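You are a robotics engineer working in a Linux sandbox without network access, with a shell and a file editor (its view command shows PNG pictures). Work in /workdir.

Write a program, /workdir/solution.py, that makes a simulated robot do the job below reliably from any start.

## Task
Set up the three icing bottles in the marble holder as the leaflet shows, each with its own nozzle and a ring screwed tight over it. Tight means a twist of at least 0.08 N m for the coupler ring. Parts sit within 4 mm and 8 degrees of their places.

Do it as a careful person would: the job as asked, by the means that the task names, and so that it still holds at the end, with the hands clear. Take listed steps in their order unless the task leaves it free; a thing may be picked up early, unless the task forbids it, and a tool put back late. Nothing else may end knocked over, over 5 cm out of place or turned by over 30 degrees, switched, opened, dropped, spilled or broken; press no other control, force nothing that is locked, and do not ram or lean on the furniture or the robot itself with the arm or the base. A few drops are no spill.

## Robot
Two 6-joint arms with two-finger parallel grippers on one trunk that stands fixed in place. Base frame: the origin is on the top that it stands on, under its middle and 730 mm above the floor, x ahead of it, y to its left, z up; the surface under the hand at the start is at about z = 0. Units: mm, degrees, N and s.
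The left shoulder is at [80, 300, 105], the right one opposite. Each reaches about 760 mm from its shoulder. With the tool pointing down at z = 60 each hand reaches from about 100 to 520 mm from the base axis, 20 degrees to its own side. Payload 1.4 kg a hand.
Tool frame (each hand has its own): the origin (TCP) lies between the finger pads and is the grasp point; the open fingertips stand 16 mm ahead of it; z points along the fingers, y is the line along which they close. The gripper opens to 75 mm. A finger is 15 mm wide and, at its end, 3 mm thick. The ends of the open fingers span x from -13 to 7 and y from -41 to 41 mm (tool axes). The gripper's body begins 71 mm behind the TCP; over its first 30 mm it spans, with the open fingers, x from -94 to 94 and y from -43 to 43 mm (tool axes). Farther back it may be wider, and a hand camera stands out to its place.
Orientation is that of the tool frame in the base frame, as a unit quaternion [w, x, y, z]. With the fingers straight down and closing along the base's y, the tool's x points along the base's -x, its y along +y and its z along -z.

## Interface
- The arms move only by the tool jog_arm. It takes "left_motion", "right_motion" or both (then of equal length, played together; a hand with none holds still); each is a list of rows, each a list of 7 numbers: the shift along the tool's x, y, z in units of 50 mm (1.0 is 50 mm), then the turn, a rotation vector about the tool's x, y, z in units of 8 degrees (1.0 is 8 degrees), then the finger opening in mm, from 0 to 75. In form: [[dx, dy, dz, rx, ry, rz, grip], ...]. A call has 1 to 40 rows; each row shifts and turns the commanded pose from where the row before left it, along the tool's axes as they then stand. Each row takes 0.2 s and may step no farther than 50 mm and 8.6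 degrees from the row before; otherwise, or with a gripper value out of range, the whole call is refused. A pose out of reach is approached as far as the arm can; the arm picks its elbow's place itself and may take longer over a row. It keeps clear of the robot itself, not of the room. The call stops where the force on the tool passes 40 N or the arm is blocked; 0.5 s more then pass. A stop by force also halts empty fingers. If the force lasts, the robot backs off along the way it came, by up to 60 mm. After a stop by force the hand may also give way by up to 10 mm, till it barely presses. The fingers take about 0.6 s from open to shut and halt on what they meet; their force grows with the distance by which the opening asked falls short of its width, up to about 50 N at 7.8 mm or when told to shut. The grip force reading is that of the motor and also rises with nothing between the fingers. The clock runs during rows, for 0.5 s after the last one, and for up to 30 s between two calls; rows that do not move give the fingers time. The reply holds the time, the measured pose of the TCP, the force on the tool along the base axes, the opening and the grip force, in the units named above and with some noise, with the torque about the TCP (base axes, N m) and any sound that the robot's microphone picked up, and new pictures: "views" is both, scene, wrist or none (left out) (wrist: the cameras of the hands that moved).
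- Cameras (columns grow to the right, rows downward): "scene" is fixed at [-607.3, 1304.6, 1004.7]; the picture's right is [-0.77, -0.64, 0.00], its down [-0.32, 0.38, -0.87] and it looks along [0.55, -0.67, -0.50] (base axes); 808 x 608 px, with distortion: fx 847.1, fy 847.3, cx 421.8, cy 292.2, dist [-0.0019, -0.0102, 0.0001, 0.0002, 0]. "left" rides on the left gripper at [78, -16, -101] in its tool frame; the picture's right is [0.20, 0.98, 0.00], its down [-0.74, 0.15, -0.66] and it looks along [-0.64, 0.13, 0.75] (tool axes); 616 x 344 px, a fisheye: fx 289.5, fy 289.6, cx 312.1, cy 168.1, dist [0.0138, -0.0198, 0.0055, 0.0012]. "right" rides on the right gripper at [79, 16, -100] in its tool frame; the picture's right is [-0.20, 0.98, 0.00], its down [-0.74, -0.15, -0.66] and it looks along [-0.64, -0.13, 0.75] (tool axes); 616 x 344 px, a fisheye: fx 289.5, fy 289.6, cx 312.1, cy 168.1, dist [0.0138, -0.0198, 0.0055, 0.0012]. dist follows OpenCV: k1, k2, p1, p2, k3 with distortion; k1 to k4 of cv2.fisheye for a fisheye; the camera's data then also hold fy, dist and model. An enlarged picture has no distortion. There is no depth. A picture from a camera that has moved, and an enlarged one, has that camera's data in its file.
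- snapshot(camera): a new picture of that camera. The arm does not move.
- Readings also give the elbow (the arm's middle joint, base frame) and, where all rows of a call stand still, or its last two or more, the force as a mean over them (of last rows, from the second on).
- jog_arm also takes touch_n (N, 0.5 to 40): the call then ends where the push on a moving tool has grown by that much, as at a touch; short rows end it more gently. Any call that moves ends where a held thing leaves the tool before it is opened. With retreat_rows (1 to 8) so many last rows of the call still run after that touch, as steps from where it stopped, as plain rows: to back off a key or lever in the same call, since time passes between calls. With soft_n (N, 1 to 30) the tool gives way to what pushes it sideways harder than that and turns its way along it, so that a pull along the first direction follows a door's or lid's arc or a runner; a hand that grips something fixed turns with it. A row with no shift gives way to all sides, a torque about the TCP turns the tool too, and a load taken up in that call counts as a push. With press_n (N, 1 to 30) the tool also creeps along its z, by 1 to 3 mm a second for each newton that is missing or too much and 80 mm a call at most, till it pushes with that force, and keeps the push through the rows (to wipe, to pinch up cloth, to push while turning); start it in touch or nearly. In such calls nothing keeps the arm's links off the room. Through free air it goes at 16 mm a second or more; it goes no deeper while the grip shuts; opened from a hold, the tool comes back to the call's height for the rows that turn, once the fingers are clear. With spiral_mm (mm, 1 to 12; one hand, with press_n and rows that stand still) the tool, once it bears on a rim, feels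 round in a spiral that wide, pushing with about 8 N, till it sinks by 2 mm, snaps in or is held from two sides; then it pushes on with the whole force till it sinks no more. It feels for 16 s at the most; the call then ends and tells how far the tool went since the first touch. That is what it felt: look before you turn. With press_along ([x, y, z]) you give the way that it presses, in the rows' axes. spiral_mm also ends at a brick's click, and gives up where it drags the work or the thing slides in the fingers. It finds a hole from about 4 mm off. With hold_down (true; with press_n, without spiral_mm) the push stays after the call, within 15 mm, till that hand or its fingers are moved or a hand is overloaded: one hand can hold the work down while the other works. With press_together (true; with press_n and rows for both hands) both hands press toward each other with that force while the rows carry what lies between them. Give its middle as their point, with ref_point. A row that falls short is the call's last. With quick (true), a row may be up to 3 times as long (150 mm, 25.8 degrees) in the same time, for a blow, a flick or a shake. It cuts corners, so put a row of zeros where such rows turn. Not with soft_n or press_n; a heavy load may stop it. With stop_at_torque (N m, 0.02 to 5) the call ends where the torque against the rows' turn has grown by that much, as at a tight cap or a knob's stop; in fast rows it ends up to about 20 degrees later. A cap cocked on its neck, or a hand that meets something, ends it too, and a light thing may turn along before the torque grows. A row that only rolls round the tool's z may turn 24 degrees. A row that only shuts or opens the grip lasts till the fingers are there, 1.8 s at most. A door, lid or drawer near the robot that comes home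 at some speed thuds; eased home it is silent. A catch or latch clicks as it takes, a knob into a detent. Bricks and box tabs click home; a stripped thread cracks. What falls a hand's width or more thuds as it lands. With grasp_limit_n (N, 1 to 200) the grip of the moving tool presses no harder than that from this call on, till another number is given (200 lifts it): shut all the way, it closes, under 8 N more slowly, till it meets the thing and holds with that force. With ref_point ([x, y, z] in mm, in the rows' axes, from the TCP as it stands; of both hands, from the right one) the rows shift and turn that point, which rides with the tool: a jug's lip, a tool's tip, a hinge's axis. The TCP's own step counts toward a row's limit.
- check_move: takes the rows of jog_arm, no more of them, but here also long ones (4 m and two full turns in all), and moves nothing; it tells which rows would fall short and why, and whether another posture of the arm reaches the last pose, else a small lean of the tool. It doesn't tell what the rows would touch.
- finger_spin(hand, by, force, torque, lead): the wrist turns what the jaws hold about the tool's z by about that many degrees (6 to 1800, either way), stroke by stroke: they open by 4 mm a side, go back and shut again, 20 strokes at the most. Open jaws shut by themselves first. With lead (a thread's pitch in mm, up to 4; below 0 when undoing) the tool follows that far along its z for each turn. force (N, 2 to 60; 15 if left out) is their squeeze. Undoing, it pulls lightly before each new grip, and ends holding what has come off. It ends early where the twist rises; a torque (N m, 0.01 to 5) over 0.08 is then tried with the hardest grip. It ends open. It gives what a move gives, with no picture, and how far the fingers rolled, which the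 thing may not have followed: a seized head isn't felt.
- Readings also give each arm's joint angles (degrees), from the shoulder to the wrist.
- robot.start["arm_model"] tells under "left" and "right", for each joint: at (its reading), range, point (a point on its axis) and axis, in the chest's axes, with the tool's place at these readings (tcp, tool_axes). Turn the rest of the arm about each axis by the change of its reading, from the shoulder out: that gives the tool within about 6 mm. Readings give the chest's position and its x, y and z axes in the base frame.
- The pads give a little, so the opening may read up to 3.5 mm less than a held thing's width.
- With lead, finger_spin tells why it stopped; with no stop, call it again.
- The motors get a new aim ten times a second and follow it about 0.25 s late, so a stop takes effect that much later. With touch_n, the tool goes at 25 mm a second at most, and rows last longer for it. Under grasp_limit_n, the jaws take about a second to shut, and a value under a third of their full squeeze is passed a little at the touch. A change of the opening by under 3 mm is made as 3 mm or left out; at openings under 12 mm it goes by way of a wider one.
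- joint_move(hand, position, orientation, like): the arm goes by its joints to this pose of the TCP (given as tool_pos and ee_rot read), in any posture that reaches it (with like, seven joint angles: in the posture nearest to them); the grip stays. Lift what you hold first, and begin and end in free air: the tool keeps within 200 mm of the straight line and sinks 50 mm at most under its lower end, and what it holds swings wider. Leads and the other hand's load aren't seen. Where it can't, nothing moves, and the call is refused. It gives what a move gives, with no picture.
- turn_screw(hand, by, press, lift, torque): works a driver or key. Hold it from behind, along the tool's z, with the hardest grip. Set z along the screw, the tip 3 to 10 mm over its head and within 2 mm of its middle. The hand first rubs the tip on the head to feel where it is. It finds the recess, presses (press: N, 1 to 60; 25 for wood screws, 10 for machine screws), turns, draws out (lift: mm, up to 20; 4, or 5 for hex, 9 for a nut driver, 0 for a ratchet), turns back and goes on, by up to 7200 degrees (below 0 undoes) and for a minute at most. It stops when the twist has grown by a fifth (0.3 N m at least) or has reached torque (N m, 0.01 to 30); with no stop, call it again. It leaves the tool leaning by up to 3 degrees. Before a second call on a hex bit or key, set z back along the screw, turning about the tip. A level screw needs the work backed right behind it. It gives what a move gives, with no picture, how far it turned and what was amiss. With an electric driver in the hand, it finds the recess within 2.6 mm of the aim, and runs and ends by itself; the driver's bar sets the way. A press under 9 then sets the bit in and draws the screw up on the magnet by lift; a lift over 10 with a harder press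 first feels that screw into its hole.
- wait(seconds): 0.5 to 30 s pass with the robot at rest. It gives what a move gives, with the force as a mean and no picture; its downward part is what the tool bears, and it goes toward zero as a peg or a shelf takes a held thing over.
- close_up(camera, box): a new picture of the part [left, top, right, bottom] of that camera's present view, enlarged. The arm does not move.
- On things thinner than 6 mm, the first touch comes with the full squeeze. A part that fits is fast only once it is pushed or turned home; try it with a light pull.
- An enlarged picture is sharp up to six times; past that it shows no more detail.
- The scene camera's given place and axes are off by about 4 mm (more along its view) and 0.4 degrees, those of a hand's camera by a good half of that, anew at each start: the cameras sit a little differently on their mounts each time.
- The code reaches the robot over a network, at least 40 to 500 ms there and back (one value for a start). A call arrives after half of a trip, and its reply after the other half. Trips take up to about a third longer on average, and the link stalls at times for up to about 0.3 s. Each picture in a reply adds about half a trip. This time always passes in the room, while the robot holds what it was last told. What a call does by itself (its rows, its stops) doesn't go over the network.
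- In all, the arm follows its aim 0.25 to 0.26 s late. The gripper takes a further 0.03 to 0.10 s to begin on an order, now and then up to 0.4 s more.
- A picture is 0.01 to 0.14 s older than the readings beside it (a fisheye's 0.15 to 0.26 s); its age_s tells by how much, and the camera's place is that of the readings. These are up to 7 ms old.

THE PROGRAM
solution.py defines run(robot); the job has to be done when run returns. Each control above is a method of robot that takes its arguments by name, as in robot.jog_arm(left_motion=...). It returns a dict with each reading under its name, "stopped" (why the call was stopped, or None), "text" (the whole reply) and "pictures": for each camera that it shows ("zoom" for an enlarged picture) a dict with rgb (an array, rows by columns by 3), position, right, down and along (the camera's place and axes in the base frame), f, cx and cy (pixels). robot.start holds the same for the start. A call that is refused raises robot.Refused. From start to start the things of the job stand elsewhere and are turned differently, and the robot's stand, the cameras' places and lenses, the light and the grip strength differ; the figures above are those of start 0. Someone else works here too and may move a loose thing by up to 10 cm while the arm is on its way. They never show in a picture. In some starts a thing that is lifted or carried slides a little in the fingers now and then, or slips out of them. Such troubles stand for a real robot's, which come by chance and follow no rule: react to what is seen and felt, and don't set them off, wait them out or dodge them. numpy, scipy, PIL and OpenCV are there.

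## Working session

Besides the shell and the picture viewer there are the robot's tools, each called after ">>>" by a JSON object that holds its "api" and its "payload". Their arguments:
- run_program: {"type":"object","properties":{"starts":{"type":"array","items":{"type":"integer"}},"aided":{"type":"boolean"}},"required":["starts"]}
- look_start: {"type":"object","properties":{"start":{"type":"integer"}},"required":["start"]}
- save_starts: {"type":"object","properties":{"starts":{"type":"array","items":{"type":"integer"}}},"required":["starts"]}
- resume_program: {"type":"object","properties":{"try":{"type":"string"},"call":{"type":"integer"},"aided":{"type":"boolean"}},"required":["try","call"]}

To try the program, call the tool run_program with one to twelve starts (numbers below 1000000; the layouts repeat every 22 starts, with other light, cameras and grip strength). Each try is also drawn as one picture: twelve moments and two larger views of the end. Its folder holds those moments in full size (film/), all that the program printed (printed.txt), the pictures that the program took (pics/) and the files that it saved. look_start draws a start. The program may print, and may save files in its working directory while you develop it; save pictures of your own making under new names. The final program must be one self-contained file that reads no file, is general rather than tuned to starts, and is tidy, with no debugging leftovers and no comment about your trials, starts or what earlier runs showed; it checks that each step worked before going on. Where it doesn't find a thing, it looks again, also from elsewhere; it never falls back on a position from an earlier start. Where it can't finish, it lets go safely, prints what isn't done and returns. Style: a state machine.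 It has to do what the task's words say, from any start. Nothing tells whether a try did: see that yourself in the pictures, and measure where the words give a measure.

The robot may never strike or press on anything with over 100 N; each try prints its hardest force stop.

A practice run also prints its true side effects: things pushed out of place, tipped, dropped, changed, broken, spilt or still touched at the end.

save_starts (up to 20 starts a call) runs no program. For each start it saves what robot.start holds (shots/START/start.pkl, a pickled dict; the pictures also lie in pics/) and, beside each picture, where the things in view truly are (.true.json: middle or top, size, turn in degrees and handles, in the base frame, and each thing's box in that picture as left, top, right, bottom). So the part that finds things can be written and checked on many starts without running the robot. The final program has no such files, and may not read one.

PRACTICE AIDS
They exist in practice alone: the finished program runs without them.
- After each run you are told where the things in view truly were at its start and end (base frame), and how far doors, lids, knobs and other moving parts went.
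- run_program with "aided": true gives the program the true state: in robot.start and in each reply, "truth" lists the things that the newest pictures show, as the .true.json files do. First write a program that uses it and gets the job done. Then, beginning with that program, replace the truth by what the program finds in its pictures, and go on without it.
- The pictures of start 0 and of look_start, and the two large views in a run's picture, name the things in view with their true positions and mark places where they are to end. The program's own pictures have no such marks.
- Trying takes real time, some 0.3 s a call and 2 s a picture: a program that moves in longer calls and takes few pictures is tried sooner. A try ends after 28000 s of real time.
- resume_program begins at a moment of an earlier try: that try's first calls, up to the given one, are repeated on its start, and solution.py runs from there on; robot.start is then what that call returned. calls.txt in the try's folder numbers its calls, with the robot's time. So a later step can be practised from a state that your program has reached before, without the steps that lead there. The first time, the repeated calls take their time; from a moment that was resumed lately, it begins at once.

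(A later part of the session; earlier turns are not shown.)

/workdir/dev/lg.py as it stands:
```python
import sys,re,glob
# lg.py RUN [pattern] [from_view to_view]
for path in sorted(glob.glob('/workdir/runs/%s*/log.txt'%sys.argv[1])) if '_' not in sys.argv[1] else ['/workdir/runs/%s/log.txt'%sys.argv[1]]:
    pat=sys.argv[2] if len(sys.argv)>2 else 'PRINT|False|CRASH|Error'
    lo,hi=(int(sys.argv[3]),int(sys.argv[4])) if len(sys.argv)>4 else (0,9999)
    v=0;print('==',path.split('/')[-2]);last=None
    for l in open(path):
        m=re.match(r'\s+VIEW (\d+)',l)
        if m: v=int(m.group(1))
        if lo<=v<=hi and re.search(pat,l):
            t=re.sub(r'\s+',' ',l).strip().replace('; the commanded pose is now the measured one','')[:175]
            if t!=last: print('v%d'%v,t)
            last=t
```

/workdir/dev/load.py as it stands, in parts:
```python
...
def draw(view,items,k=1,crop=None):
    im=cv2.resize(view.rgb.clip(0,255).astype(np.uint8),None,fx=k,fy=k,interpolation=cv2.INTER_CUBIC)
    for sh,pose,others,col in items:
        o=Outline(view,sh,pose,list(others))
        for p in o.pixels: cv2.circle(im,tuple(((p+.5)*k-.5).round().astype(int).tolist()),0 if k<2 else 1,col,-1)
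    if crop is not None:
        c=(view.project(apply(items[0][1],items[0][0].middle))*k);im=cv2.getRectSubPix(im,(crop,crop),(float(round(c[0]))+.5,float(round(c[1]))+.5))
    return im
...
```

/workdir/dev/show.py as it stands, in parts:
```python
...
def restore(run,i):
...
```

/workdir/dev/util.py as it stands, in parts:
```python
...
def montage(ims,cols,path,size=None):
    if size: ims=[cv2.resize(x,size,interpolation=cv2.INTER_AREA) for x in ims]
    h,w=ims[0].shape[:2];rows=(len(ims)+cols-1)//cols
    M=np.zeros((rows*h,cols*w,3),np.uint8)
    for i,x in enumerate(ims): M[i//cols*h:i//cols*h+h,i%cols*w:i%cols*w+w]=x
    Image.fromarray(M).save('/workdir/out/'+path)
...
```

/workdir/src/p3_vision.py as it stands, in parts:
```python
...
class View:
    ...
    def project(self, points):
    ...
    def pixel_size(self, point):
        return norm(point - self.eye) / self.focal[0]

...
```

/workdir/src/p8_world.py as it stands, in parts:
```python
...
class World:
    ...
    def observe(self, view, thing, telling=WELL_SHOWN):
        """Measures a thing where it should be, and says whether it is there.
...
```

```bash
cd /workdir/dev; python lg.py 019 'PRINT|CRASH|Error' | cut -c1-130; python s3.py 019; python lg.py 019_start8 'STATE (app|gra)|gold|#.*STOP' 50 62 | cut -c1-130
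```

```text
== 019_start10
v49 PRINT Setback in approach: the silver nozzle is not where it was
v66 PRINT turned 725.486972524593 2 6.453827551633225
v75 PRINT turned 728.9281867984402 2 5.879645583442439
v84 PRINT turned 726.1901704989741 2 5.3914255693382955
== 019_start12
v37 PRINT Setback in grasp: the left arm was stopped: stopped in row 5 (left hand): the held thing left the tool
v38 PRINT Setback in carry: the left arm was stopped: stopped in row 5 (left hand): the held thing left the tool
v49 PRINT Setback in carry: the left arm was stopped: stopped in row 11 (left hand): the held thing left the tool
v59 PRINT Setback in grasp: the right arm was stopped: stopped in row 6 (right hand): the held thing left the tool
v64 PRINT Setback in carry: the right arm was stopped: stopped in row 4 (right hand): the held thing left the tool
v100 PRINT turned 729.4402185351647 2 5.608423973299239
v109 PRINT turned 728.6616139204436 2 6.261346189533157
v118 PRINT turned 725.762551315457 2 5.496887695835895
== 019_start13
v64 PRINT turned 738.437040538523 2 6.5
v73 PRINT turned 730.2258051470952 2 5.163725870227864
v83 PRINT turned 727.2728942512621 2 5.687082608079606
== 019_start14
v58 PRINT Setback in carry: the left arm was stopped: stopped in row 9 (left hand): the held thing left the tool
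v69 PRINT turned 744.6790541606534 2 5.8628848051976235
v78 PRINT turned 725.6384522001512 2 5.398678184125345
v87 PRINT turned 745.9316022807409 2 5.557495641042735
== 019_start16
v38 PRINT Setback in grasp: the left arm was stopped: stopped in row 6 (left hand): the held thing left the tool
v46 PRINT Setback in carry: the left arm was stopped: stopped in row 8 (left hand): the held thing left the tool
v50 PRINT Setback in approach: the silver nozzle is not where it was
v66 PRINT Setback in grasp: the silver nozzle is not held well: the opening is 0.0 mm
v81 PRINT Setback in choose: no hand can bring the silver nozzle to its place
v92 PRINT Setback in grasp: the silver nozzle is not held well: the opening is 0.0 mm
v97 PRINT Setback in approach: the silver nozzle is not where it was
v108 PRINT Setback in choose: no hand can bring the silver nozzle to its place
v128 PRINT Setback in search: not found: silver nozzle
v135 PRINT Setback in approach: the silver nozzle is not where it was
v153 PRINT Setback in carry: the right arm was stopped: stopped in row 5 (right hand): the held thing left the tool
v159 PRINT Setback in approach: the silver nozzle is not where it was
v159 PRINT Not done, pink: its nozzle is not on, its ring is not on
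v159 PRINT Not done, yellow: its ring is not on
v159 PRINT Not done, green: its ring is not on
== 019_start8
v46 PRINT Setback in insert: the right arm was stopped: stopped in row 4 (right hand): the held thing left the tool
v51 PRINT Setback in carry: the left arm was stopped: stopped in row 11 (left hand): the held thing left the tool
v62 PRINT Setback in insert: the black nozzle does not go down
v63 PRINT Setback in choose: the black nozzle cannot be set down
v67 PRINT Not done, pink: its ring is not on
v67 PRINT Not done, yellow: its nozzle is not on, its ring is not on
v67 PRINT Not done, green: its nozzle is not on, its ring is not on
start10 v63 right tilt 30  6:17.3(0) 4:7.2(1) 4:1.4(-1) | ring [ 1.   0.  -0.5] 0 noz 133.0 0
       turned 725
start10 v72 right tilt 20  11:6.2(-0) 11:6.4(4) 11:6.6(2) | ring [ 0.   0.  -0.5] 0 noz 133.0 0
       turned 728
start10 v81 right tilt 30  6:17.0(-0) 4:7.7(-0) 4:1.4(1) | ring [ 0.  -1.  -0.5] 0 noz 133.0 0
       turned 726
start12 v97 left tilt 20 w 4:5.8(0) 4:4.7(3) 9:-0.3(4) | ring [ 0.   0.  -0.5] 0 noz 133.0 0
       turned 729
start12 v106 left tilt 20 w 5:16.2(1) 5:5.0(-0) 4:-0.9(1) | ring [ 0.   0.  -0.5] 0 noz 133.0 0
       turned 728
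start12 v115 right tilt 30  6:18.6(1) 4:7.3(-1) 4:3.0(2) | ring [ 1.  -1.  -0.5] 0 noz 133.0 0
       turned 725
start13 v61 left tilt 44 w 6:16.5(-0) 5:7.8(-0) 4:-0.9(0) | ring [ 0.   0.  -0.5] 0 noz 133.0 0
       turned 738
start13 v70 right tilt 30  5:7.6(-0) 3:1.4(-1) 3:1.0(4) | ring [ 1.   0.  -0.5] 0 noz 133.0 0
       turned 730
start13 v80 right tilt 20  6:19.2(0) 5:6.0(0) 4:0.5(1) | ring [ 0.   0.  -0.5] 0 noz 133.0 0
       turned 727
start14 v66 left tilt 20 w 6:16.3(-0) 4:6.6(0) 4:0.9(-1) | ring [ 0.   0.  -0.5] 0 noz 133.0 0
       turned 744
start14 v75 left tilt 20 w 6:14.7(-1) 4:2.2(-0) 3:-0.9(2) | ring [ 0.   0.  -0.5] 0 noz 133.0 0
       turned 725
start14 v84 right tilt 38  10:7.5(1) 10:7.3(4) 11:1.9(2) | ring [ 0.   0.  -0.5] 0 noz 133.0 0
       turned 745
== 019_start8
v50 STATE grasp call 159 cpu 35
v51 #163 334s l 35rows [350.6, 40.4, 178.8] F [-1.5, 0.1, -1.2] Tz 0.02 gap 0.0 STOP stopped in row 11 (left hand): the held thing
v53 OBS gold nozzle T True m0.89 s1.00 p0.66 z3.4 d284 [-6.2 2.4 0. ] y0 lean 0/0
v54 OBS gold nozzle T True m1.00 s1.00 p0.97 z2.6 d328 [-6.1 2.2 0. ] y0 lean 0/0
v55 OBS gold nozzle T True m0.98 s1.00 p0.96 z2.4 d305 [-6.1 1.8 0. ] y0 lean 0/0
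v55 STATE approach call 177 cpu 39 black nozzle right tilt 80 w25 cost 6.8 -> yellow [493.3 220.4 111.7]
v56 OBS gold nozzle T True m0.98 s1.00 p0.85 z1.7 d286 [-6.3 1.6 0. ] y0 lean 0/0
v57 STATE grasp call 185 cpu 39
```

```bash
cd /workdir/dev; export OMP_NUM_THREADS=1; python lg.py 019_start8 'STATE (app|gra|car|ins)|black|#' 55 64 | cut -c1-130 | awk '!/1rows/'; rm -f ../out/a.png; python show.py 019_start8 57 58 59 62 63 64
```

```text
== 019_start8
v55 OBS black nozzle T True m0.91 s1.00 p1.00 z1.2 d262 [-5.4 -0. 1.8] y0 lean 99/102
v55 STATE approach call 177 cpu 39 black nozzle right tilt 80 w25 cost 6.8 -> yellow [493.3 220.4 111.7]
v55 #178 382s l 26rows [231.7, 397.2, 299.1] F [-0.9, -0.1, 0.0] Tz 0.04 gap 48.2
v55 #179 386s r 13rows [334.9, -146.4, 144.9] F [-0.2, 0.4, -0.2] Tz 0.0 gap 47.9
v55 #180 387s r 4rows [334.9, -146.4, 144.9] F [-0.9, 0.3, -0.6] Tz 0.01 gap 43.7
v56 OBS black nozzle T True m0.98 s1.00 p0.94 z0.9 d256 [-5.7 0.2 1.5] y0 lean 99/102
v56 #182 391s r 9rows [335.3, -145.6, 70.7] F [-0.2, 0.3, -0.1] Tz 0.03 gap 43.7
v57 OBS black nozzle T True m0.85 s1.00 p0.96 z0.6 d183 [-5.7 0.3 1.4] y0 lean 99/102
v57 #184 394s r 6rows [338.0, -145.2, 35.1] F [0.1, 0.4, -0.1] Tz 0.0 gap 43.7
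v57 #185 395s r 4rows [336.4, -145.7, 22.0] F [0.3, -0.2, 0.9] Tz 0.0 gap 43.7
v57 STATE grasp call 185 cpu 39
v57 #186 398s r 4rows [336.0, -145.7, 22.0] F [-0.5, -0.4, 0.8] Tz -0.02 gap 23.2
v57 #187 400s r 6rows [335.7, -145.5, 59.6] F [0.4, 0.5, -0.4] Tz 0.0 gap 23.2
v58 OBS black nozzle H True m0.75 s0.80 p1.00 z3.3 d138 [-4.7 0.5 1. ] y0 lean 111/117
v58 STATE carry call 188 cpu 40 black nozzle right tilt 80 w25 cost 6.8 -> yellow [493.3 220.4 111.7]
v58 #189 408s r 29rows [487.2, 206.0, 163.4] F [-1.3, -1.2, -0.1] Tz -0.02 gap 23.2
v59 OBS black nozzle H True m0.87 s0.78 p1.00 z1.3 d141 [-1.5 3.3 4.7] y0 lean 1/8
v59 STATE insert call 190 cpu 40
v59 #191 410s r 4rows [487.4, 205.9, 147.5] F [-0.2, -0.7, 0.6] Tz 0.01 gap 23.2
v59 #192 411s r 3rows [488.5, 204.8, 146.4] F [-1.5, -0.4, -1.0] Tz -0.03 gap 23.2
v59 #193 412s r 3rows [488.1, 204.7, 144.5] F [-0.2, 0.2, -0.1] Tz -0.05 gap 23.2
v60 OBS black nozzle H True m0.84 s0.65 p1.00 z0.6 d143 [-1.1 3.5 3.7] y0 lean 0/7
v60 #195 415s r 3rows [489.3, 201.8, 143.7] F [1.2, 0.7, 0.5] Tz 0.01 gap 23.2
v60 #196 416s r 3rows [487.7, 203.7, 143.8] F [0.4, 0.3, 1.1] Tz 0.0 gap 23.2
v61 OBS black nozzle H True m0.84 s0.65 p1.00 z0.3 d143 [-2.8 5.7 3. ] y0 lean 0/7
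v61 #198 418s r 3rows [486.8, 203.6, 142.7] F [-0.6, -0.6, -0.6] Tz 0.0 gap 23.2
v62 OBS black nozzle H True m0.84 s0.64 p1.00 z0.1 d143 [-2.3 4.8 3.7] y0 lean 0/7
v62 #200 421s r 5rows [486.8, 203.8, 141.3] F [-1.2, -0.6, 1.1] Tz 0.02 gap 23.2
v62 #201 425s r 14rows [488.2, 203.9, 141.0] F [-1.1, -0.1, 1.9] Tz 0.0 gap 23.2
v62 #202 428s r 13rows [487.6, 204.9, 141.1] F [-0.1, 0.0, 1.4] Tz 0.0 gap 23.2
v62 #203 431s r 14rows [487.4, 205.0, 141.2] F [-0.4, -0.1, 1.2] Tz 0.01 gap 23.2
v62 #204 435s r 13rows [487.8, 205.9, 141.3] F [-1.3, -0.8, 0.3] Tz 0.01 gap 23.2
v62 #205 438s r 13rows [488.1, 204.9, 140.8] F [-0.7, -0.6, 1.6] Tz -0.03 gap 23.2
v62 #206 441s r 14rows [487.1, 205.0, 141.1] F [-0.5, -0.6, 0.3] Tz -0.02 gap 23.2
v62 #207 445s r 14rows [487.7, 206.3, 141.4] F [-0.5, -0.8, 1.6] Tz 0.02 gap 23.2
v62 #208 448s r 14rows [487.1, 206.8, 141.2] F [0.8, -0.3, 1.0] Tz 0.01 gap 23.2
v62 PRINT Setback in insert: the black nozzle does not go down
v62 #209 450s l 3rows [232.2, 397.8, 301.1] F [-0.5, -0.1, -0.2] Tz -0.01 gap 48.2
v62 #210 451s r 3rows [487.6, 206.1, 141.0] F [-0.8, -1.3, 1.4] Tz 0.01 gap 23.2
v62 #211 453s r 7rows [488.0, 206.9, 185.8] F [0.7, 1.0, -1.0] Tz 0.0 gap 23.2
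v63 PRINT Setback in choose: the black nozzle cannot be set down
v63 #213 458s l 3rows [232.2, 397.8, 301.2] F [0.0, 0.7, -0.8] Tz 0.01 gap 48.2
v63 #214 459s r 3rows [488.4, 206.6, 185.7] F [1.2, 0.2, -0.4] Tz 0.03 gap 23.2
v63 #215 461s r 7rows [489.4, 206.4, 231.0] F [-0.4, -0.2, -0.1] Tz 0.02 gap 23.2
v64 PRINT Setback in choose: the black nozzle cannot be set down
v64 #217 466s l 3rows [232.2, 397.8, 301.2] F [0.0, 0.4, -0.5] Tz -0.05 gap 48.2
v64 #218 467s r 3rows [489.4, 206.4, 231.5] F [0.1, 0.7, 1.1] Tz 0.0 gap 23.2
```

View /workdir/out/a.png

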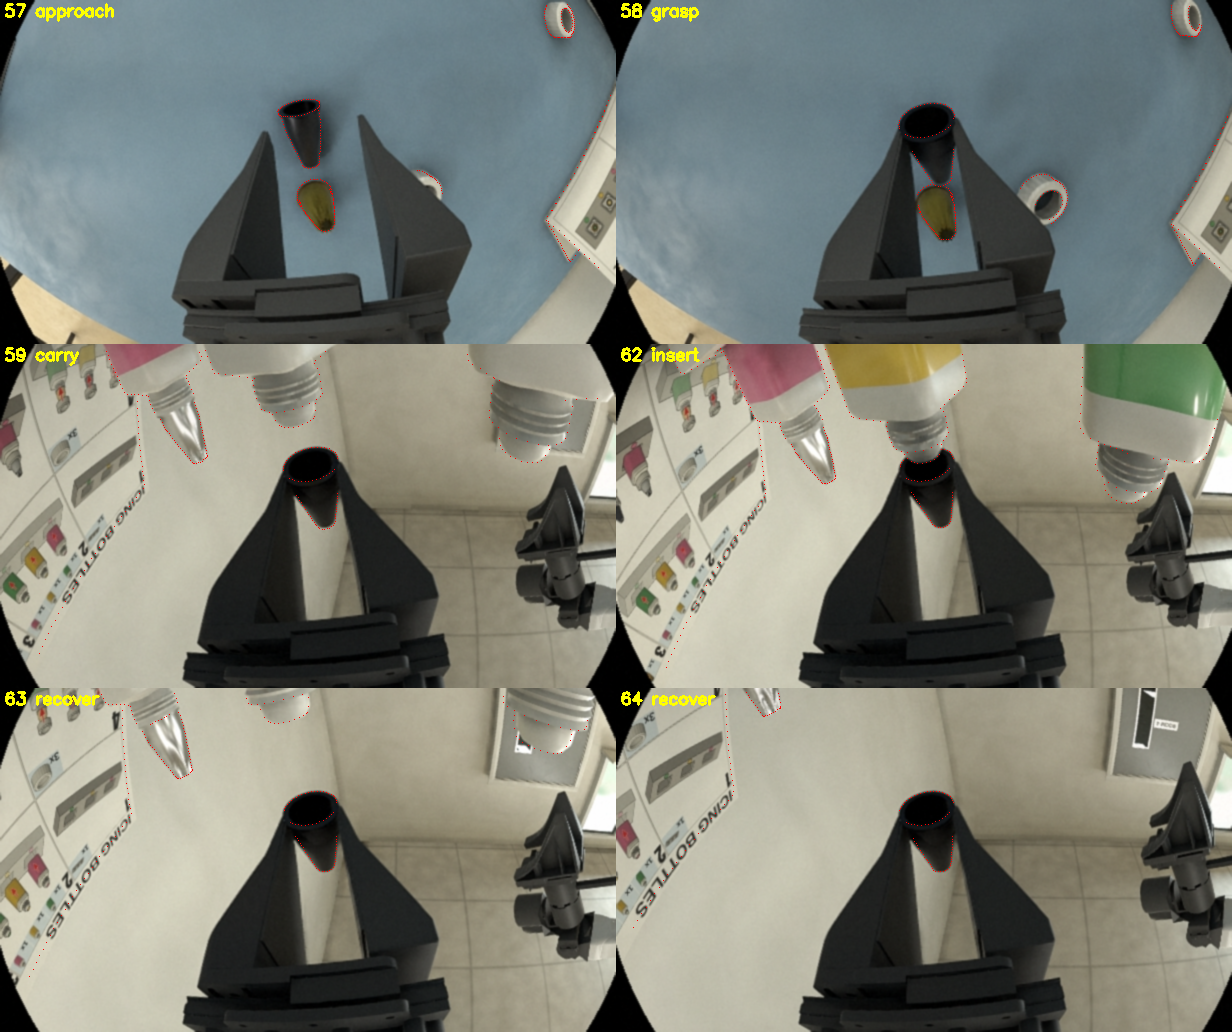

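```bash
cd /workdir/dev; export OMP_NUM_THREADS=1; python lg.py 019_start16 'STATE (app)|silver' 46 160 | cut -c1-120 | sed 's/silver nozzle//' | grep -v None; rm -f ../out/a.png; python show.py 019_start16 49 50 65 66 81 91 92 97 153
```

```text
== 019_start16
v46 OBS  H True m0.78 s0.72 p0.85 z1.5 d150 [ 2.3 -4.3 -1.1] y0 lean 3/1
v46 STATE carry call 118 cpu 32  left tilt 20 w25 cost 0.0 -> pink [489.4 212.9 111.9]
v47 FOUND  m0.58 s1.00 [249.5 212.6 51.4] [-28.5 444.7 36.3] y0 lean 104/102
v48 OBS  T False m0.51 s0.95 p1.00 z3.8 d258 [-28.8 444.1 36.2] y0 lean 104/102
v48 FOUND  m0.84 s0.80 [269.3 199.4 38.1] [ -9.9 411.1 49. ] y0 lean 5/102
v49 OBS  T True m0.67 s0.77 p1.00 z4.5 d283 [-12. 411.5 46.1] y0 lean 2/102
v49 STATE approach call 131 cpu 41  left tilt 20 w25 cost 10.7 -> pink [489.4 212.3 111.9]
v50 OBS  T False m0.30 s0.76 p1.00 z2.8 d232 [-12. 411.5 46. ] y0 lean 2/102
v50 PRINT Setback in approach: the  is not where it was
v51 OBS  T False m0.50 s0.72 p1.00 z1.9 d248 [-12. 411.7 46. ] y0 lean 2/102
v51 FOUND  m0.77 s0.74 [292.8 255.6 38.4] [ 11.6 466.8 49.4] y0 lean 2/102
v52 OBS  T False m0.45 s0.95 p0.84 z3.5 d284 [ 11.7 466.9 49.4] y0 lean 2/102
v52 FOUND  m0.75 s1.00 [426.5 258.4 50.2] [124.5 471.5 40.1] y0 lean 90/102
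v54 OBS  T False m0.54 s0.75 p0.75 z4.5 d262 [124.5 471.6 40.1] y0 lean 90/102
v54 FOUND  m0.77 s0.79 [304.9 253.3 38.4] [ 23. 466.1 49.4] y0 lean 3/102
v55 FOUND  m0.66 s0.61 [ 36.7 -28.5 13.2] [-254.8 165.6 -0.4] y0 lean 100/102
v57 OBS  T True m0.74 s0.40 p1.00 z2.5 d329 [-257.3 168.2 -2.5] y0 lean 107/102
v60 FOUND  m0.72 s0.87 [333.1 262.9 37.9] [ 47.9 475.2 48.5] y0 lean 12/102
v61 OBS  T True m0.65 s0.85 p0.98 z3.1 d244 [ 47.1 472.2 47.6] y0 lean 15/102
v64 OBS  T True m0.70 s0.82 p1.00 z1.6 d290 [ 48. 470.5 46.1] y0 lean 15/102
v64 STATE approach call 170 cpu 70  left tilt -20 w25 cost 9.0 -> pink [489.6 213. 111.8]
v65 OBS  T True m0.58 s0.49 p1.00 z2.0 d237 [ 48.9 469.4 45.1] y0 lean 15/102
v66 OBS  T True m0.57 s0.54 p1.00 z2.8 d187 [ 49.4 469. 44.8] y0 lean 14/102
v66 PRINT Setback in grasp: the  is not held well: the opening is 0.0 mm
v67 OBS  T False m0.33 s0.76 p1.00 z2.9 d280 [ 49.4 468.9 44.9] y0 lean 14/102
v67 FOUND  m0.72 s0.97 [487.4 253.7 51.6] [186.9 472. 37.2] y0 lean 102/102
v68 OBS  T True m0.72 s0.60 p1.00 z3.8 d290 [194.3 467.2 33.8] y0 lean 104/102
v68 STATE approach call 186 cpu 76 black nozzle left tilt 44 w25 cost 1.4 -> yellow [399.7 216. 112. ]
v75 STATE approach call 208 cpu 79 gold nozzle left tilt 20 w25 cost 0.0 -> green [309.3 218.9 112.1]
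v81 PRINT Setback in choose: no hand can bring the  to its place
v83 OBS  T False m0.39 s0.89 p1.00 z2.4 d236 [194.4 467. 33.8] y0 lean 104/102
v84 FOUND  m0.69 s0.85 [343. 179. 51.5] [ 41.4 393.3 38.1] y0 lean 99/102
v85 OBS  T False m0.30 s0.68 p1.00 z2.0 d283 [ 41.4 393.3 38.1] y0 lean 99/102
v86 FOUND  m0.86 s0.65 [413.9 247.4 50.9] [112.8 464.9 38. ] y0 lean 98/102
v87 OBS  T False m0.45 s0.93 p0.80 z4.0 d252 [112.6 464.9 38. ] y0 lean 98/102
v87 FOUND  m0.73 s0.95 [491.6 254.1 52.1] [191. 471.7 37. ] y0 lean 104/102
v88 FOUND  m0.79 s0.73 [285. 232.3 51.1] [-10.7 458.4 35.8] y0 lean 105/102
v89 OBS  T False m0.34 s0.68 p1.00 z2.7 d266 [-10.5 458.4 35.8] y0 lean 105/102
v89 FOUND  m0.67 s0.74 [271.9 208.3 38.1] [ -9.1 418.7 49. ] y0 lean 4/102
v90 OBS  T True m0.72 s0.70 p1.00 z3.5 d325 [-11.1 417.2 47. ] y0 lean 6/102
v90 STATE approach call 252 cpu 113  left tilt -10 w25 cost 12.2 -> pink [490. 212.1 111.8]
v91 OBS  T True m0.73 s0.60 p1.00 z2.6 d240 [-10.3 415.6 47.4] y0 lean 6/102
v92 OBS  T True m0.73 s0.60 p1.00 z2.7 d184 [ -9.5 415.7 47.5] y0 lean 6/102
v92 PRINT Setback in grasp: the  is not held well: the opening is 0.0 mm
v93 OBS  T False m0.37 s0.71 p1.00 z3.5 d298 [ -9.5 415.6 47.5] y0 lean 6/102
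v93 FOUND  m0.78 s0.90 [503.2 253.9 51.3] [241.7 465.6 33.4] y0 lean 112/102
v95 OBS  T False m0.48 s0.80 p1.00 z3.9 d282 [241.7 465.6 33.4] y0 lean 112/102
v95 FOUND  m0.80 s0.79 [479.7 250.6 38. ] [194.7 464.1 48.6] y0 lean 12/102
v96 OBS  T True m0.71 s0.74 p1.00 z2.4 d242 [198.3 463.8 47.8] y0 lean 12/102
v96 STATE approach call 275 cpu 124  left tilt 55 w25 cost 22.9 -> pink [490.1 212. 111.7]
v97 OBS  T False m0.36 s0.67 p1.00 z3.0 d255 [198.3 463.8 47.8] y0 lean 12/102
v97 PRINT Setback in approach: the  is not where it was
v98 OBS  T True m0.66 s0.58 p1.00 z2.0 d285 [199.7 463.4 46.7] y0 lean 11/102
v99 OBS  T True m0.75 s0.57 p1.00 z4.9 d322 [199.1 462.8 43.9] y0 lean 14/102
v100 OBS  T False m0.47 s0.69 p0.94 z2.3 d281 [199. 462.8 43.9] y0 lean 14/102
v100 FOUND  m0.78 s0.71 [466.4 231.2 52.3] [206.1 445.2 39.3] y0 lean 98/102
v102 FOUND  m0.58 s0.94 [366. 221. 50.9] [ 85.4 412. 40.5] y0 lean 91/102
v103 OBS  T False m0.47 s0.88 p0.69 z2.9 d279 [ 85.4 412. 40.5] y0 lean 91/102
v103 FOUND  m0.65 s0.81 [494.9 165.2 51.3] [226.4 393.6 37.1] y0 lean 102/102
v105 OBS  T False m0.42 s0.77 p1.00 z4.4 d248 [226.3 393.6 37.1] y0 lean 102/102
v105 FOUND  m0.78 s0.60 [462.4 244.6 51.1] [184.6 436.2 37.2] y0 lean 101/102
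v106 OBS  T True m0.67 s0.53 p0.99 z3.8 d235 [182. 429.3 42.4] y0 lean 93/102
v107 FOUND  m0.75 s1.00 [522.2 257.4 51.2] [220.5 468.1 38.6] y0 lean 97/102
v108 OBS  T True m0.75 s0.78 p1.00 z5.6 d415 [221. 465. 34.2] y0 lean 94/102
v108 PRINT Setback in choose: no hand can bring the  to its place
v110 OBS  T True m0.60 s0.79 p1.00 z3.2 d273 [222.2 464.1 33.5] y0 lean 92/102
v111 OBS  T False m0.49 s0.95 p1.00 z2.4 d258 [222.2 464.1 33.5] y0 lean 92/102
v111 FOUND  m0.70 s0.84 [508.8 257.4 51.6] [237. 451.2 36.4] y0 lean 104/102
v112 OBS  T False m0.43 s0.95 p1.00 z2.4 d287 [236.9 451.2 36.4] y0 lean 104/102
v112 FOUND  m0.67 s0.71 [527. 225.1 51.2] [226.2 443.3 37.8] y0 lean 99/102
v113 FOUND  m0.67 s0.96 [499.1 254.9 51.1] [238. 463.2 35.5] y0 lean 105/102
v114 OBS  T False m0.47 s1.00 p1.00 z4.0 d230 [238. 463.3 35.5] y0 lean 105/102
v114 FOUND  m0.71 s0.72 [484.2 250.5 37.9] [203.6 463.7 48.8] y0 lean 3/102
v115 OBS  T True m0.62 s1.00 p1.00 z4.5 d331 [207. 463.2 52.3] y0 lean 8/102
v117 OBS  T False m0.44 s1.00 p1.00 z3.1 d339 [207. 463.2 52.3] y0 lean 8/102
v117 FOUND  m0.68 s0.93 [330.3 257.8 50.8] [ 29.1 472.7 35.9] y0 lean 104/102
v118 FOUND  m0.55 s0.97 [300.6 269.2 51.3] [ 38.7 473.9 36.6] y0 lean 103/102
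v119 OBS  T False m0.52 s0.90 p1.00 z3.6 d252 [ 38.7 473.8 36.6] y0 lean 103/102
v119 FOUND  m0.76 s0.93 [497.9 248. 51.3] [197. 465.2 37.1] y0 lean 102/102
v120 OBS  T True m0.62 s0.88 p1.00 z3.2 d245 [205.1 464.3 35.4] y0 lean 103/102
v121 OBS  T True m0.60 s0.63 p1.00 z2.9 d272 [202. 464.2 36.4] y0 lean 105/102
v122 OBS  T False m0.47 s0.91 p1.00 z3.7 d263 [202. 464.2 36.4] y0 lean 105/102
v123 FOUND  m0.67 s1.00 [ 266.1 -217.6 13.3] [-1.1 9.8 -0.4] y0 lean 100/102
v124 OBS  T True m0.63 s1.00 p1.00 z2.3 d295 [-1.5 10.3 -1.2] y0 lean 102/102
v125 OBS  T True m0.59 s0.61 p0.80 z1.5 d249 [-1.5 11.1 -2.1] y0 lean 103/102
v126 OBS  T False m0.49 s1.00 p0.56 z2.8 d284 [-1.5 11.1 -2.1] y0 lean 103/102
v126 FOUND  m0.50 s1.00 [ 286.7 -210.9 -1.4] [0.8 3.8 8.9] y0 lean 16/102
v127 OBS  T False m0.31 s1.00 p0.99 z1.1 d298 [0.4 3.8 8.8] y0 lean 16/102
v127 FOUND  m0.72 s1.00 [ 301.8 -219.8 13.4] [2.8 2.6 0.6] y0 lean 98/102
v128 FOUND  m0.78 s0.63 [484.9 236. 51.1] [219.4 461.6 37. ] y0 lean 101/102
v128 PRINT Setback in search: not found: 
v133 FOUND  m0.74 s0.79 [284.1 256. 38.3] [ 3.8 466.6 49.2] y0 lean 4/102
v134 OBS  T True m0.74 s0.69 p1.00 z2.8 d277 [ 9.1 467.3 46.7] y0 lean 6/102
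v134 STATE approach call 366 cpu 217  left tilt 44 w25 cost 11.2 -> pink [490. 211.7 111.5]
v135 OBS  T False m0.38 s1.00 p0.92 z3.5 d237 [ 9.1 467.3 46.8] y0 lean 6/102
v135 PRINT Setback in approach: the  is not where it was
v136 OBS  T False m0.41 s0.65 p1.00 z1.3 d262 [ 9.1 467.2 46.8] y0 lean 6/102
v136 FOUND  m0.82 s0.82 [499.8 253.8 51.3] [238.1 462.9 33.5] y0 lean 112/102
v137 OBS  T False m0.52 s0.99 p1.00 z3.7 d251 [238.1 462.9 33.5] y0 lean 112/102
v137 FOUND  m0.68 s0.93 [438. 251.3 38.5] [154.1 467.3 48.9] y0 lean 14/102
v138 OBS  T False m0.46 s0.81 p1.00 z2.4 d295 [154.1 467.3 48.9] y0 lean 14/102
v139 FOUND  m0.73 s1.00 [522. 256.4 51.2] [220.2 467.5 38.6] y0 lean 97/102
v140 OBS  T True m0.57 s1.00 p1.00 z3.1 d262 [222.6 463.4 37. ] y0 lean 95/102
v141 FOUND  m0.78 s0.64 [328.3 235.8 51.9] [ 27. 453.3 40.7] y0 lean 93/102
v144 OBS  T True m0.96 s0.28 p1.00 z3.0 d285 [ 28.7 454.9 44.2] y0 lean 90/102
v145 OBS  T True m0.59 s0.54 p0.96 z5.0 d271 [ 26.7 451.1 44. ] y0 lean 90/102
v146 FOUND  m0.65 s0.65 [ 267.2 -198.9 13. ] [ 2.3 0.4 -1.6] y0 lean 103/102
v147 OBS  T False m0.47 s1.00 p1.00 z0.9 d279 [ 2.3 0.4 -1.6] y0 lean 103/102
v148 FOUND  m0.74 s1.00 [ 272.6 -198.4 0.1] [-6.8 18.8 10.4] y0 lean 15/102
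v149 OBS  T False m0.53 s0.87 p1.00 z3.1 d325 [-6.7 18.8 10.4] y0 lean 15/102
v149 FOUND  m0.93 s0.93 [ 267.9 -198.3 13.8] [ 1.2 -1.1 -0. ] y0 lean 101/102
v150 OBS  T True m0.75 s1.00 p1.00 z0.8 d282 [ 2.8 -0.2 -0.1] y0 lean 100/102
v150 STATE approach call 408 cpu 260  right tilt 90 w25 cost 5.9 -> pink [490. 211.7 111.5]
v151 OBS  T True m0.66 s1.00 p1.00 z1.3 d256 [ 2.1 0.2 -0.7] y0 lean 100/102
v152 OBS  T True m0.56 s1.00 p1.00 z1.4 d183 [ 2.8 -0.1 -1.5] y0 lean 99/102
v153 OBS  H True m0.69 s0.83 p0.69 z1.7 d137 [ 4.6 -2.2 -3.5] y0 lean 97/103
v153 STATE carry call 418 cpu 261  right tilt 90 w25 cost 5.9 -> pink [490. 211.7 111.5]
v154 FOUND  m0.71 s1.00 [260.5 -93.5 13.5] [ 1.1 -3.9 1.6] y0 lean 95/102
v155 OBS  T True m0.63 s1.00 p1.00 z1.5 d282 [ 0.4 -3.9 2.7] y0 lean 93/102
v156 OBS  T True m0.65 s1.00 p1.00 z2.2 d275 [ 0.4 -4.4 2.9] y0 lean 93/102
v157 OBS  T True m0.67 s1.00 p1.00 z2.1 d249 [ 1.1 -4. 2.5] y0 lean 93/102
v157 STATE approach call 433 cpu 266  right tilt 62 w25 cost 4.5 -> pink [490. 211.6 111.5]
v158 OBS  T True m0.55 s1.00 p1.00 z2.9 d261 [ 1.5 -1.7 3.6] y0 lean 93/102
v159 OBS  T False m0.45 s1.00 p1.00 z1.4 d188 [ 1.5 -1.7 3.6] y0 lean 93/102
v159 PRINT Setback in approach: the  is not where it was
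```

View /workdir/out/a.png

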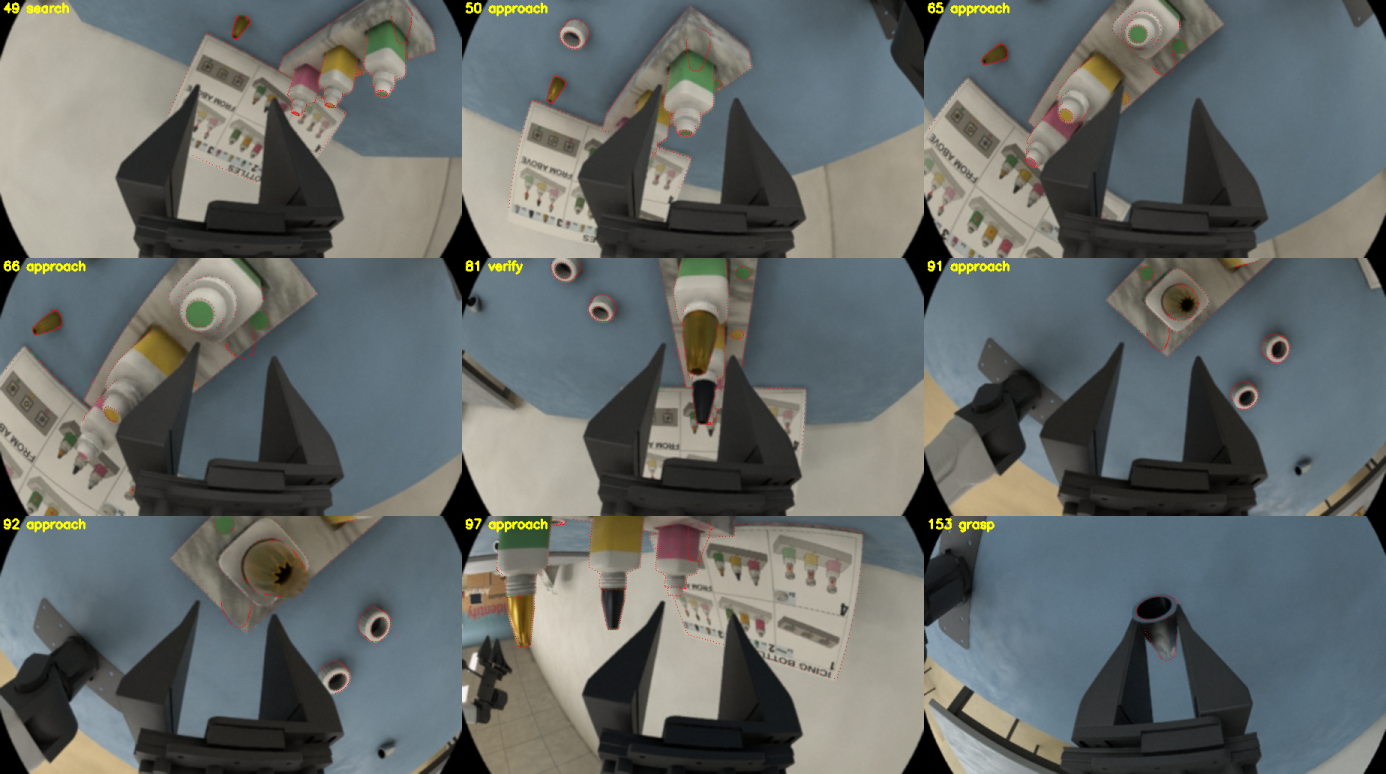

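```bash
cd /workdir/dev; export OMP_NUM_THREADS=1; cat load.py | sed -n 1,60p; cat > crop.py <<'E'
from show import *
# crop.py name run v v v ... : plain | fitted crops round the true place
name=sys.argv[1].replace('_',' ');ims=[]
for x in sys.argv[2:]:
    if '_' in x: run=x;continue
    w,v,d=restore(run,int(x));th=[t for t in w.parts if t.name==name][0]
    T=[t for t in d['truth'] if all(k in t['name'] for k in name.split())]
    if not T: continue
    c=np.array(T[0]['centre'],float);px=v.project(c);h=int(45/v.pixel_size(c))
    if th.found: w.observe(v,th)
    for items in ([],[(th.shape,th.pose,[],(255,0,0))]):
        im=draw(v,items,3);im=cv2.getRectSubPix(im,(6*h,6*h),tuple(3*px+1));im=cv2.resize(im,(200,200),interpolation=cv2.INTER_AREA);cv2.putText(im,x,(4,16),0,.55,(255,255,0),2);ims.append(im)
montage(ims,8,'a.png')
E
rm -f ../out/a.png; python crop.py silver_nozzle 019_start16 124 125 126 127 146 147 149 150 151 152 154 155 156 157 158 159
```

```text
import glob
for _f in sorted(glob.glob('/workdir/src/p*.py')):
    exec(compile(open(_f).read(),_f,'exec'))
from util import truth,start,montage,rectify,fixcam
import pickle,sys,time
np.set_printoptions(precision=2,suppress=True,linewidth=200)
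def shape_of(n):
    w=n.split()[0]
    return {'marble':HOLDER,'leaflet':LEAFLET,'coupler':RING,**BOTTLES,**NOZZLES}[w]
def tpose(t): return frame(t['centre'][:2]+[t['foot_top_z'][0]],turn(2,t['yaw']*DEG))
def draw(view,items,k=1,crop=None):
    im=cv2.resize(view.rgb.clip(0,255).astype(np.uint8),None,fx=k,fy=k,interpolation=cv2.INTER_CUBIC)
    for sh,pose,others,col in items:
        o=Outline(view,sh,pose,list(others))
        for p in o.pixels: cv2.circle(im,tuple(((p+.5)*k-.5).round().astype(int).tolist()),0 if k<2 else 1,col,-1)
    if crop is not None:
        c=(view.project(apply(items[0][1],items[0][0].middle))*k);im=cv2.getRectSubPix(im,(crop,crop),(float(round(c[0]))+.5,float(round(c[1]))+.5))
    return im
class Fake:
    def __init__(s,st): s.start=st
def match_truth(w,T):
    out={};rings=[t for t in T if 'ring' in t['name']]
    for th in w.things:
        if th.kind=='ring':
            if rings:
                t=min(rings,key=lambda t:norm(np.array(t['centre'][:2])-th.pose[:2,3])) if th.found else rings[0]
                out[th]=t
                if not th.found or norm(np.array(t['centre'][:2])-th.pose[:2,3])<30: rings.remove(t)
        else:
            for t in T:
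                if all(k in t['name'] for k in th.name.split()): out[th]=t
    return out
def true_world(s):
    w=World(Fake(start(s)));T={}
    for k in (s%22,s%22+22):
        if k<40:
            for t in truth(k): T[(t['name'],round(t['centre'][0]/5) if 'ring' in t['name'] else 0,round(t['centre'][1]/5) if 'ring' in t['name'] else 0)]=t
    for th,t in match_truth(w,list(T.values())).items(): th.put(tpose(t),doubt(1,1))
    return w
```

View /workdir/out/a.png

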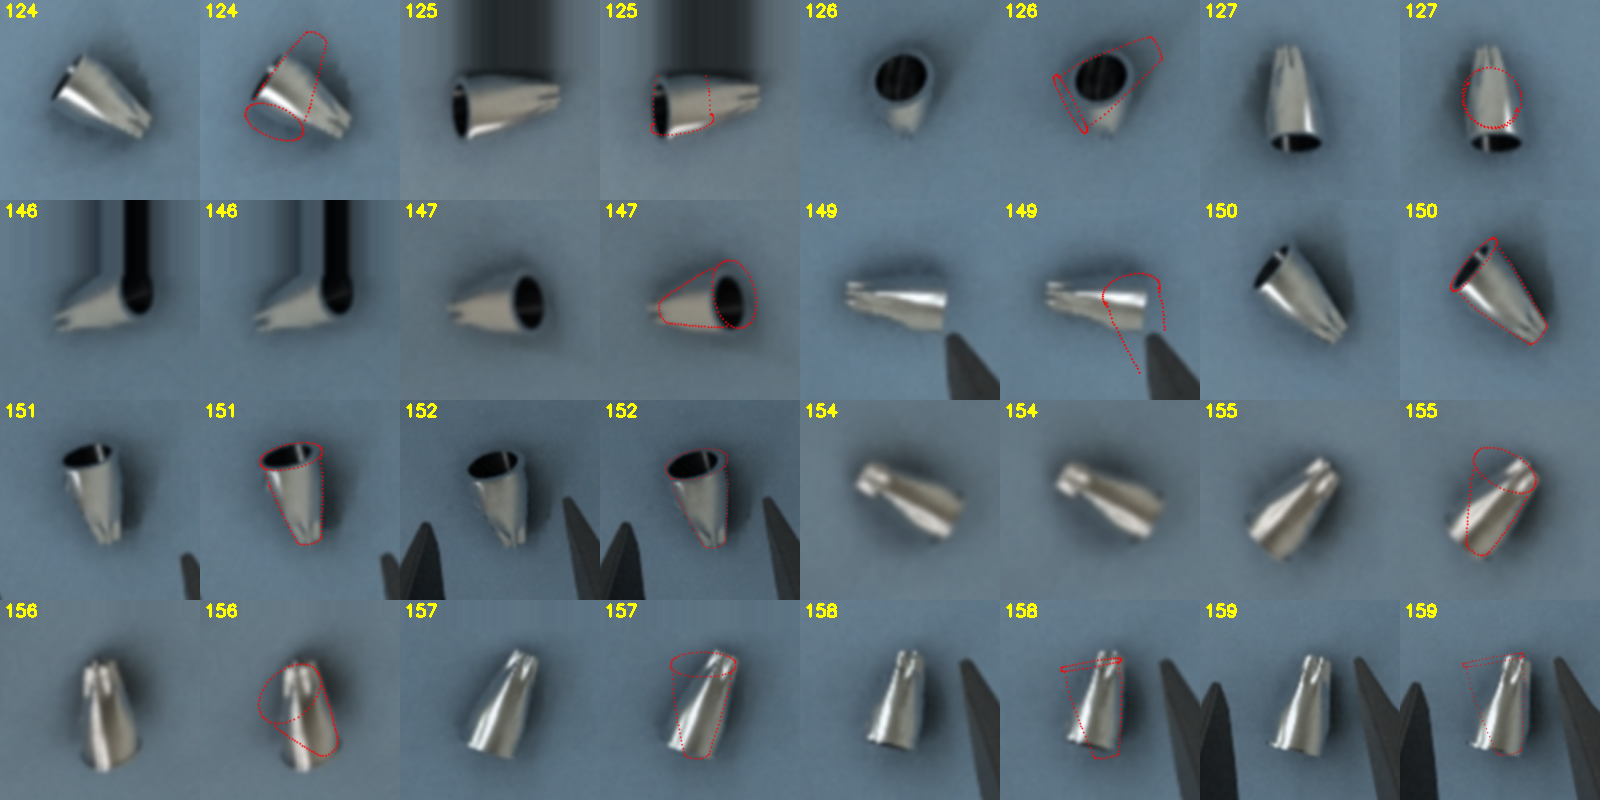

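```bash
cd /workdir; sed -n '1,74p' src/p2_shapes.py; sed -n '/^def hand_balls/,$p' src/p4_kinematics.py; grep -n "PINCH\|FLANGE\|JOINTS_" src/p4_kinematics.py
```

```text
# -------------------------------------------------------------------------------- shapes

# How each paint stands out from its surroundings, as a direction in log RGB.
CONTRAST = {name: unit(way) for name, way in {
    "pink": (1, -.7, -.3), "yellow": (.6, .3, -1), "green": (-.4, 1, -.7), "gold": (.4, .1, -1),
    "black": (-1, -1, -1), "white": (1, .6, .3), "marble": (1, .1, -.7), "silver": (0, 0, 0),
    "paper": (1, .6, .3),
}.items()}


def circle(radius, z, middle=(0, 0), count=24):
    angle = np.arange(count) * 2 * np.pi / count
    return np.c_[middle[0] + radius * np.cos(angle), middle[1] + radius * np.sin(angle),
                 np.full(count, float(z))]


def lathe(*profile):
    return np.vstack([circle(radius, z) for radius, z in profile])


def rounded_square(half, radius, z):
    arc = circle(radius, z, (half - radius, half - radius), 16)[:5]
    return np.vstack([arc @ turn(2, k * np.pi / 2).T for k in range(4)])


def corners(xs, ys, zs):
    return np.array(list(itertools.product(xs, ys, zs)), float)


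def edge_samples(start, end, outward, face, other_face, paint, spacing):
    """Points along an edge, each with its direction, outward side, two faces and contrast.

    The edge shows where just one of its faces is turned to the eye; a printed line has a
    zero vector for its second face."""
    count = max(1, round(norm(end - start) / spacing))
    return [(start + (end - start) * (k + .5) / count, unit(end - start), outward, face,
             other_face, CONTRAST[paint]) for k in range(count)]


def printed_circle(radius, z, paint, middle=(0, 0), face=UP):
    loop = circle(radius, z, middle)
    return [sample for a, b in zip(loop, np.roll(loop, -1, axis=0)) for sample in
            edge_samples(a, b, np.cross(b - a, UP), face, np.zeros(3), paint, 3)]


class Solid:
    """A convex body of one paint."""

    def __init__(self, points, paint):
        self.hull, self.paint = ConvexHull(points), paint
        self.points = self.hull.points[self.hull.vertices]
        self.planes = np.unique(self.hull.equations.round(5), axis=0)

    def edges(self, spacing):
        normals, samples = self.hull.equations[:, :3], []
        for face, (simplex, others) in enumerate(zip(self.hull.simplices, self.hull.neighbors)):
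            for k, other in enumerate(others):
                a, b = normals[face], normals[other]
                if other > face and a @ b < .99999:
                    start, end = self.hull.points[np.delete(simplex, k)]
                    samples += edge_samples(start, end, a + b, a, b, self.paint, spacing)
        return samples

    def hides(self, eye, points, margin):
        """Which points lie in or behind the solid, grown by the margin, as seen from the eye."""
        at_eye = self.planes[:, :3] @ eye + self.planes[:, 3] - margin
        rate = (points - eye) @ self.planes[:, :3].T + 1e-9
        crossing = -at_eye / rate
        enters = np.where(rate < 0, crossing, 0).max(axis=1, initial=0)
        leaves = np.where(rate > 0, crossing, 1).min(axis=1, initial=1)
        return enters < leaves


@dataclass
def hand_balls(side, gap):
    fingers = [(FINGER_BALLS + (0, gap / 2, 0, 0)) * (1, way, 1, 1) for way in (1, -1)]
    return np.vstack([PALM_BALLS, CAMERA_BALLS * (1, side, 1, 1)] + fingers)


def place_balls(pose, balls):
    centres = balls[:, :3] @ np.swapaxes(pose[..., :3, :3], -1, -2) + pose[..., None, :3, 3]
    return np.concatenate([centres, np.broadcast_to(balls[:, 3:], centres.shape[:-1] + (1,))], -1)


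def link_balls(poses):
    return np.concatenate([place_balls(pose, balls) for pose, balls in
                           zip(poses[1:], (UPPER_ARM_BALLS, FOREARM_BALLS, WRIST_BALLS))], -2)


def arm_balls(side, joints, gap):
    poses = link_poses(side, joints)
    return np.vstack([link_balls(poses), place_balls(poses[-1], hand_balls(side, gap))])


6:FLANGE = np.array([(0, 0, 1), (0, 1, 0), (-1, 0, 0)], float)
7:JOINTS_LOW = np.array([-140, -70, -61, -85, -82, -113]) * DEG
8:JOINTS_HIGH = np.array([140, 110, 80, 85, 82, 113]) * DEG
10:PINCH = np.array([-1.0, 0, 8])      # where the pads meet a part, in the tool frame
54:    return poses + [frame(place, rot @ FLANGE)]
63:    rot = pose[..., :3, :3] @ FLANGE.T
```

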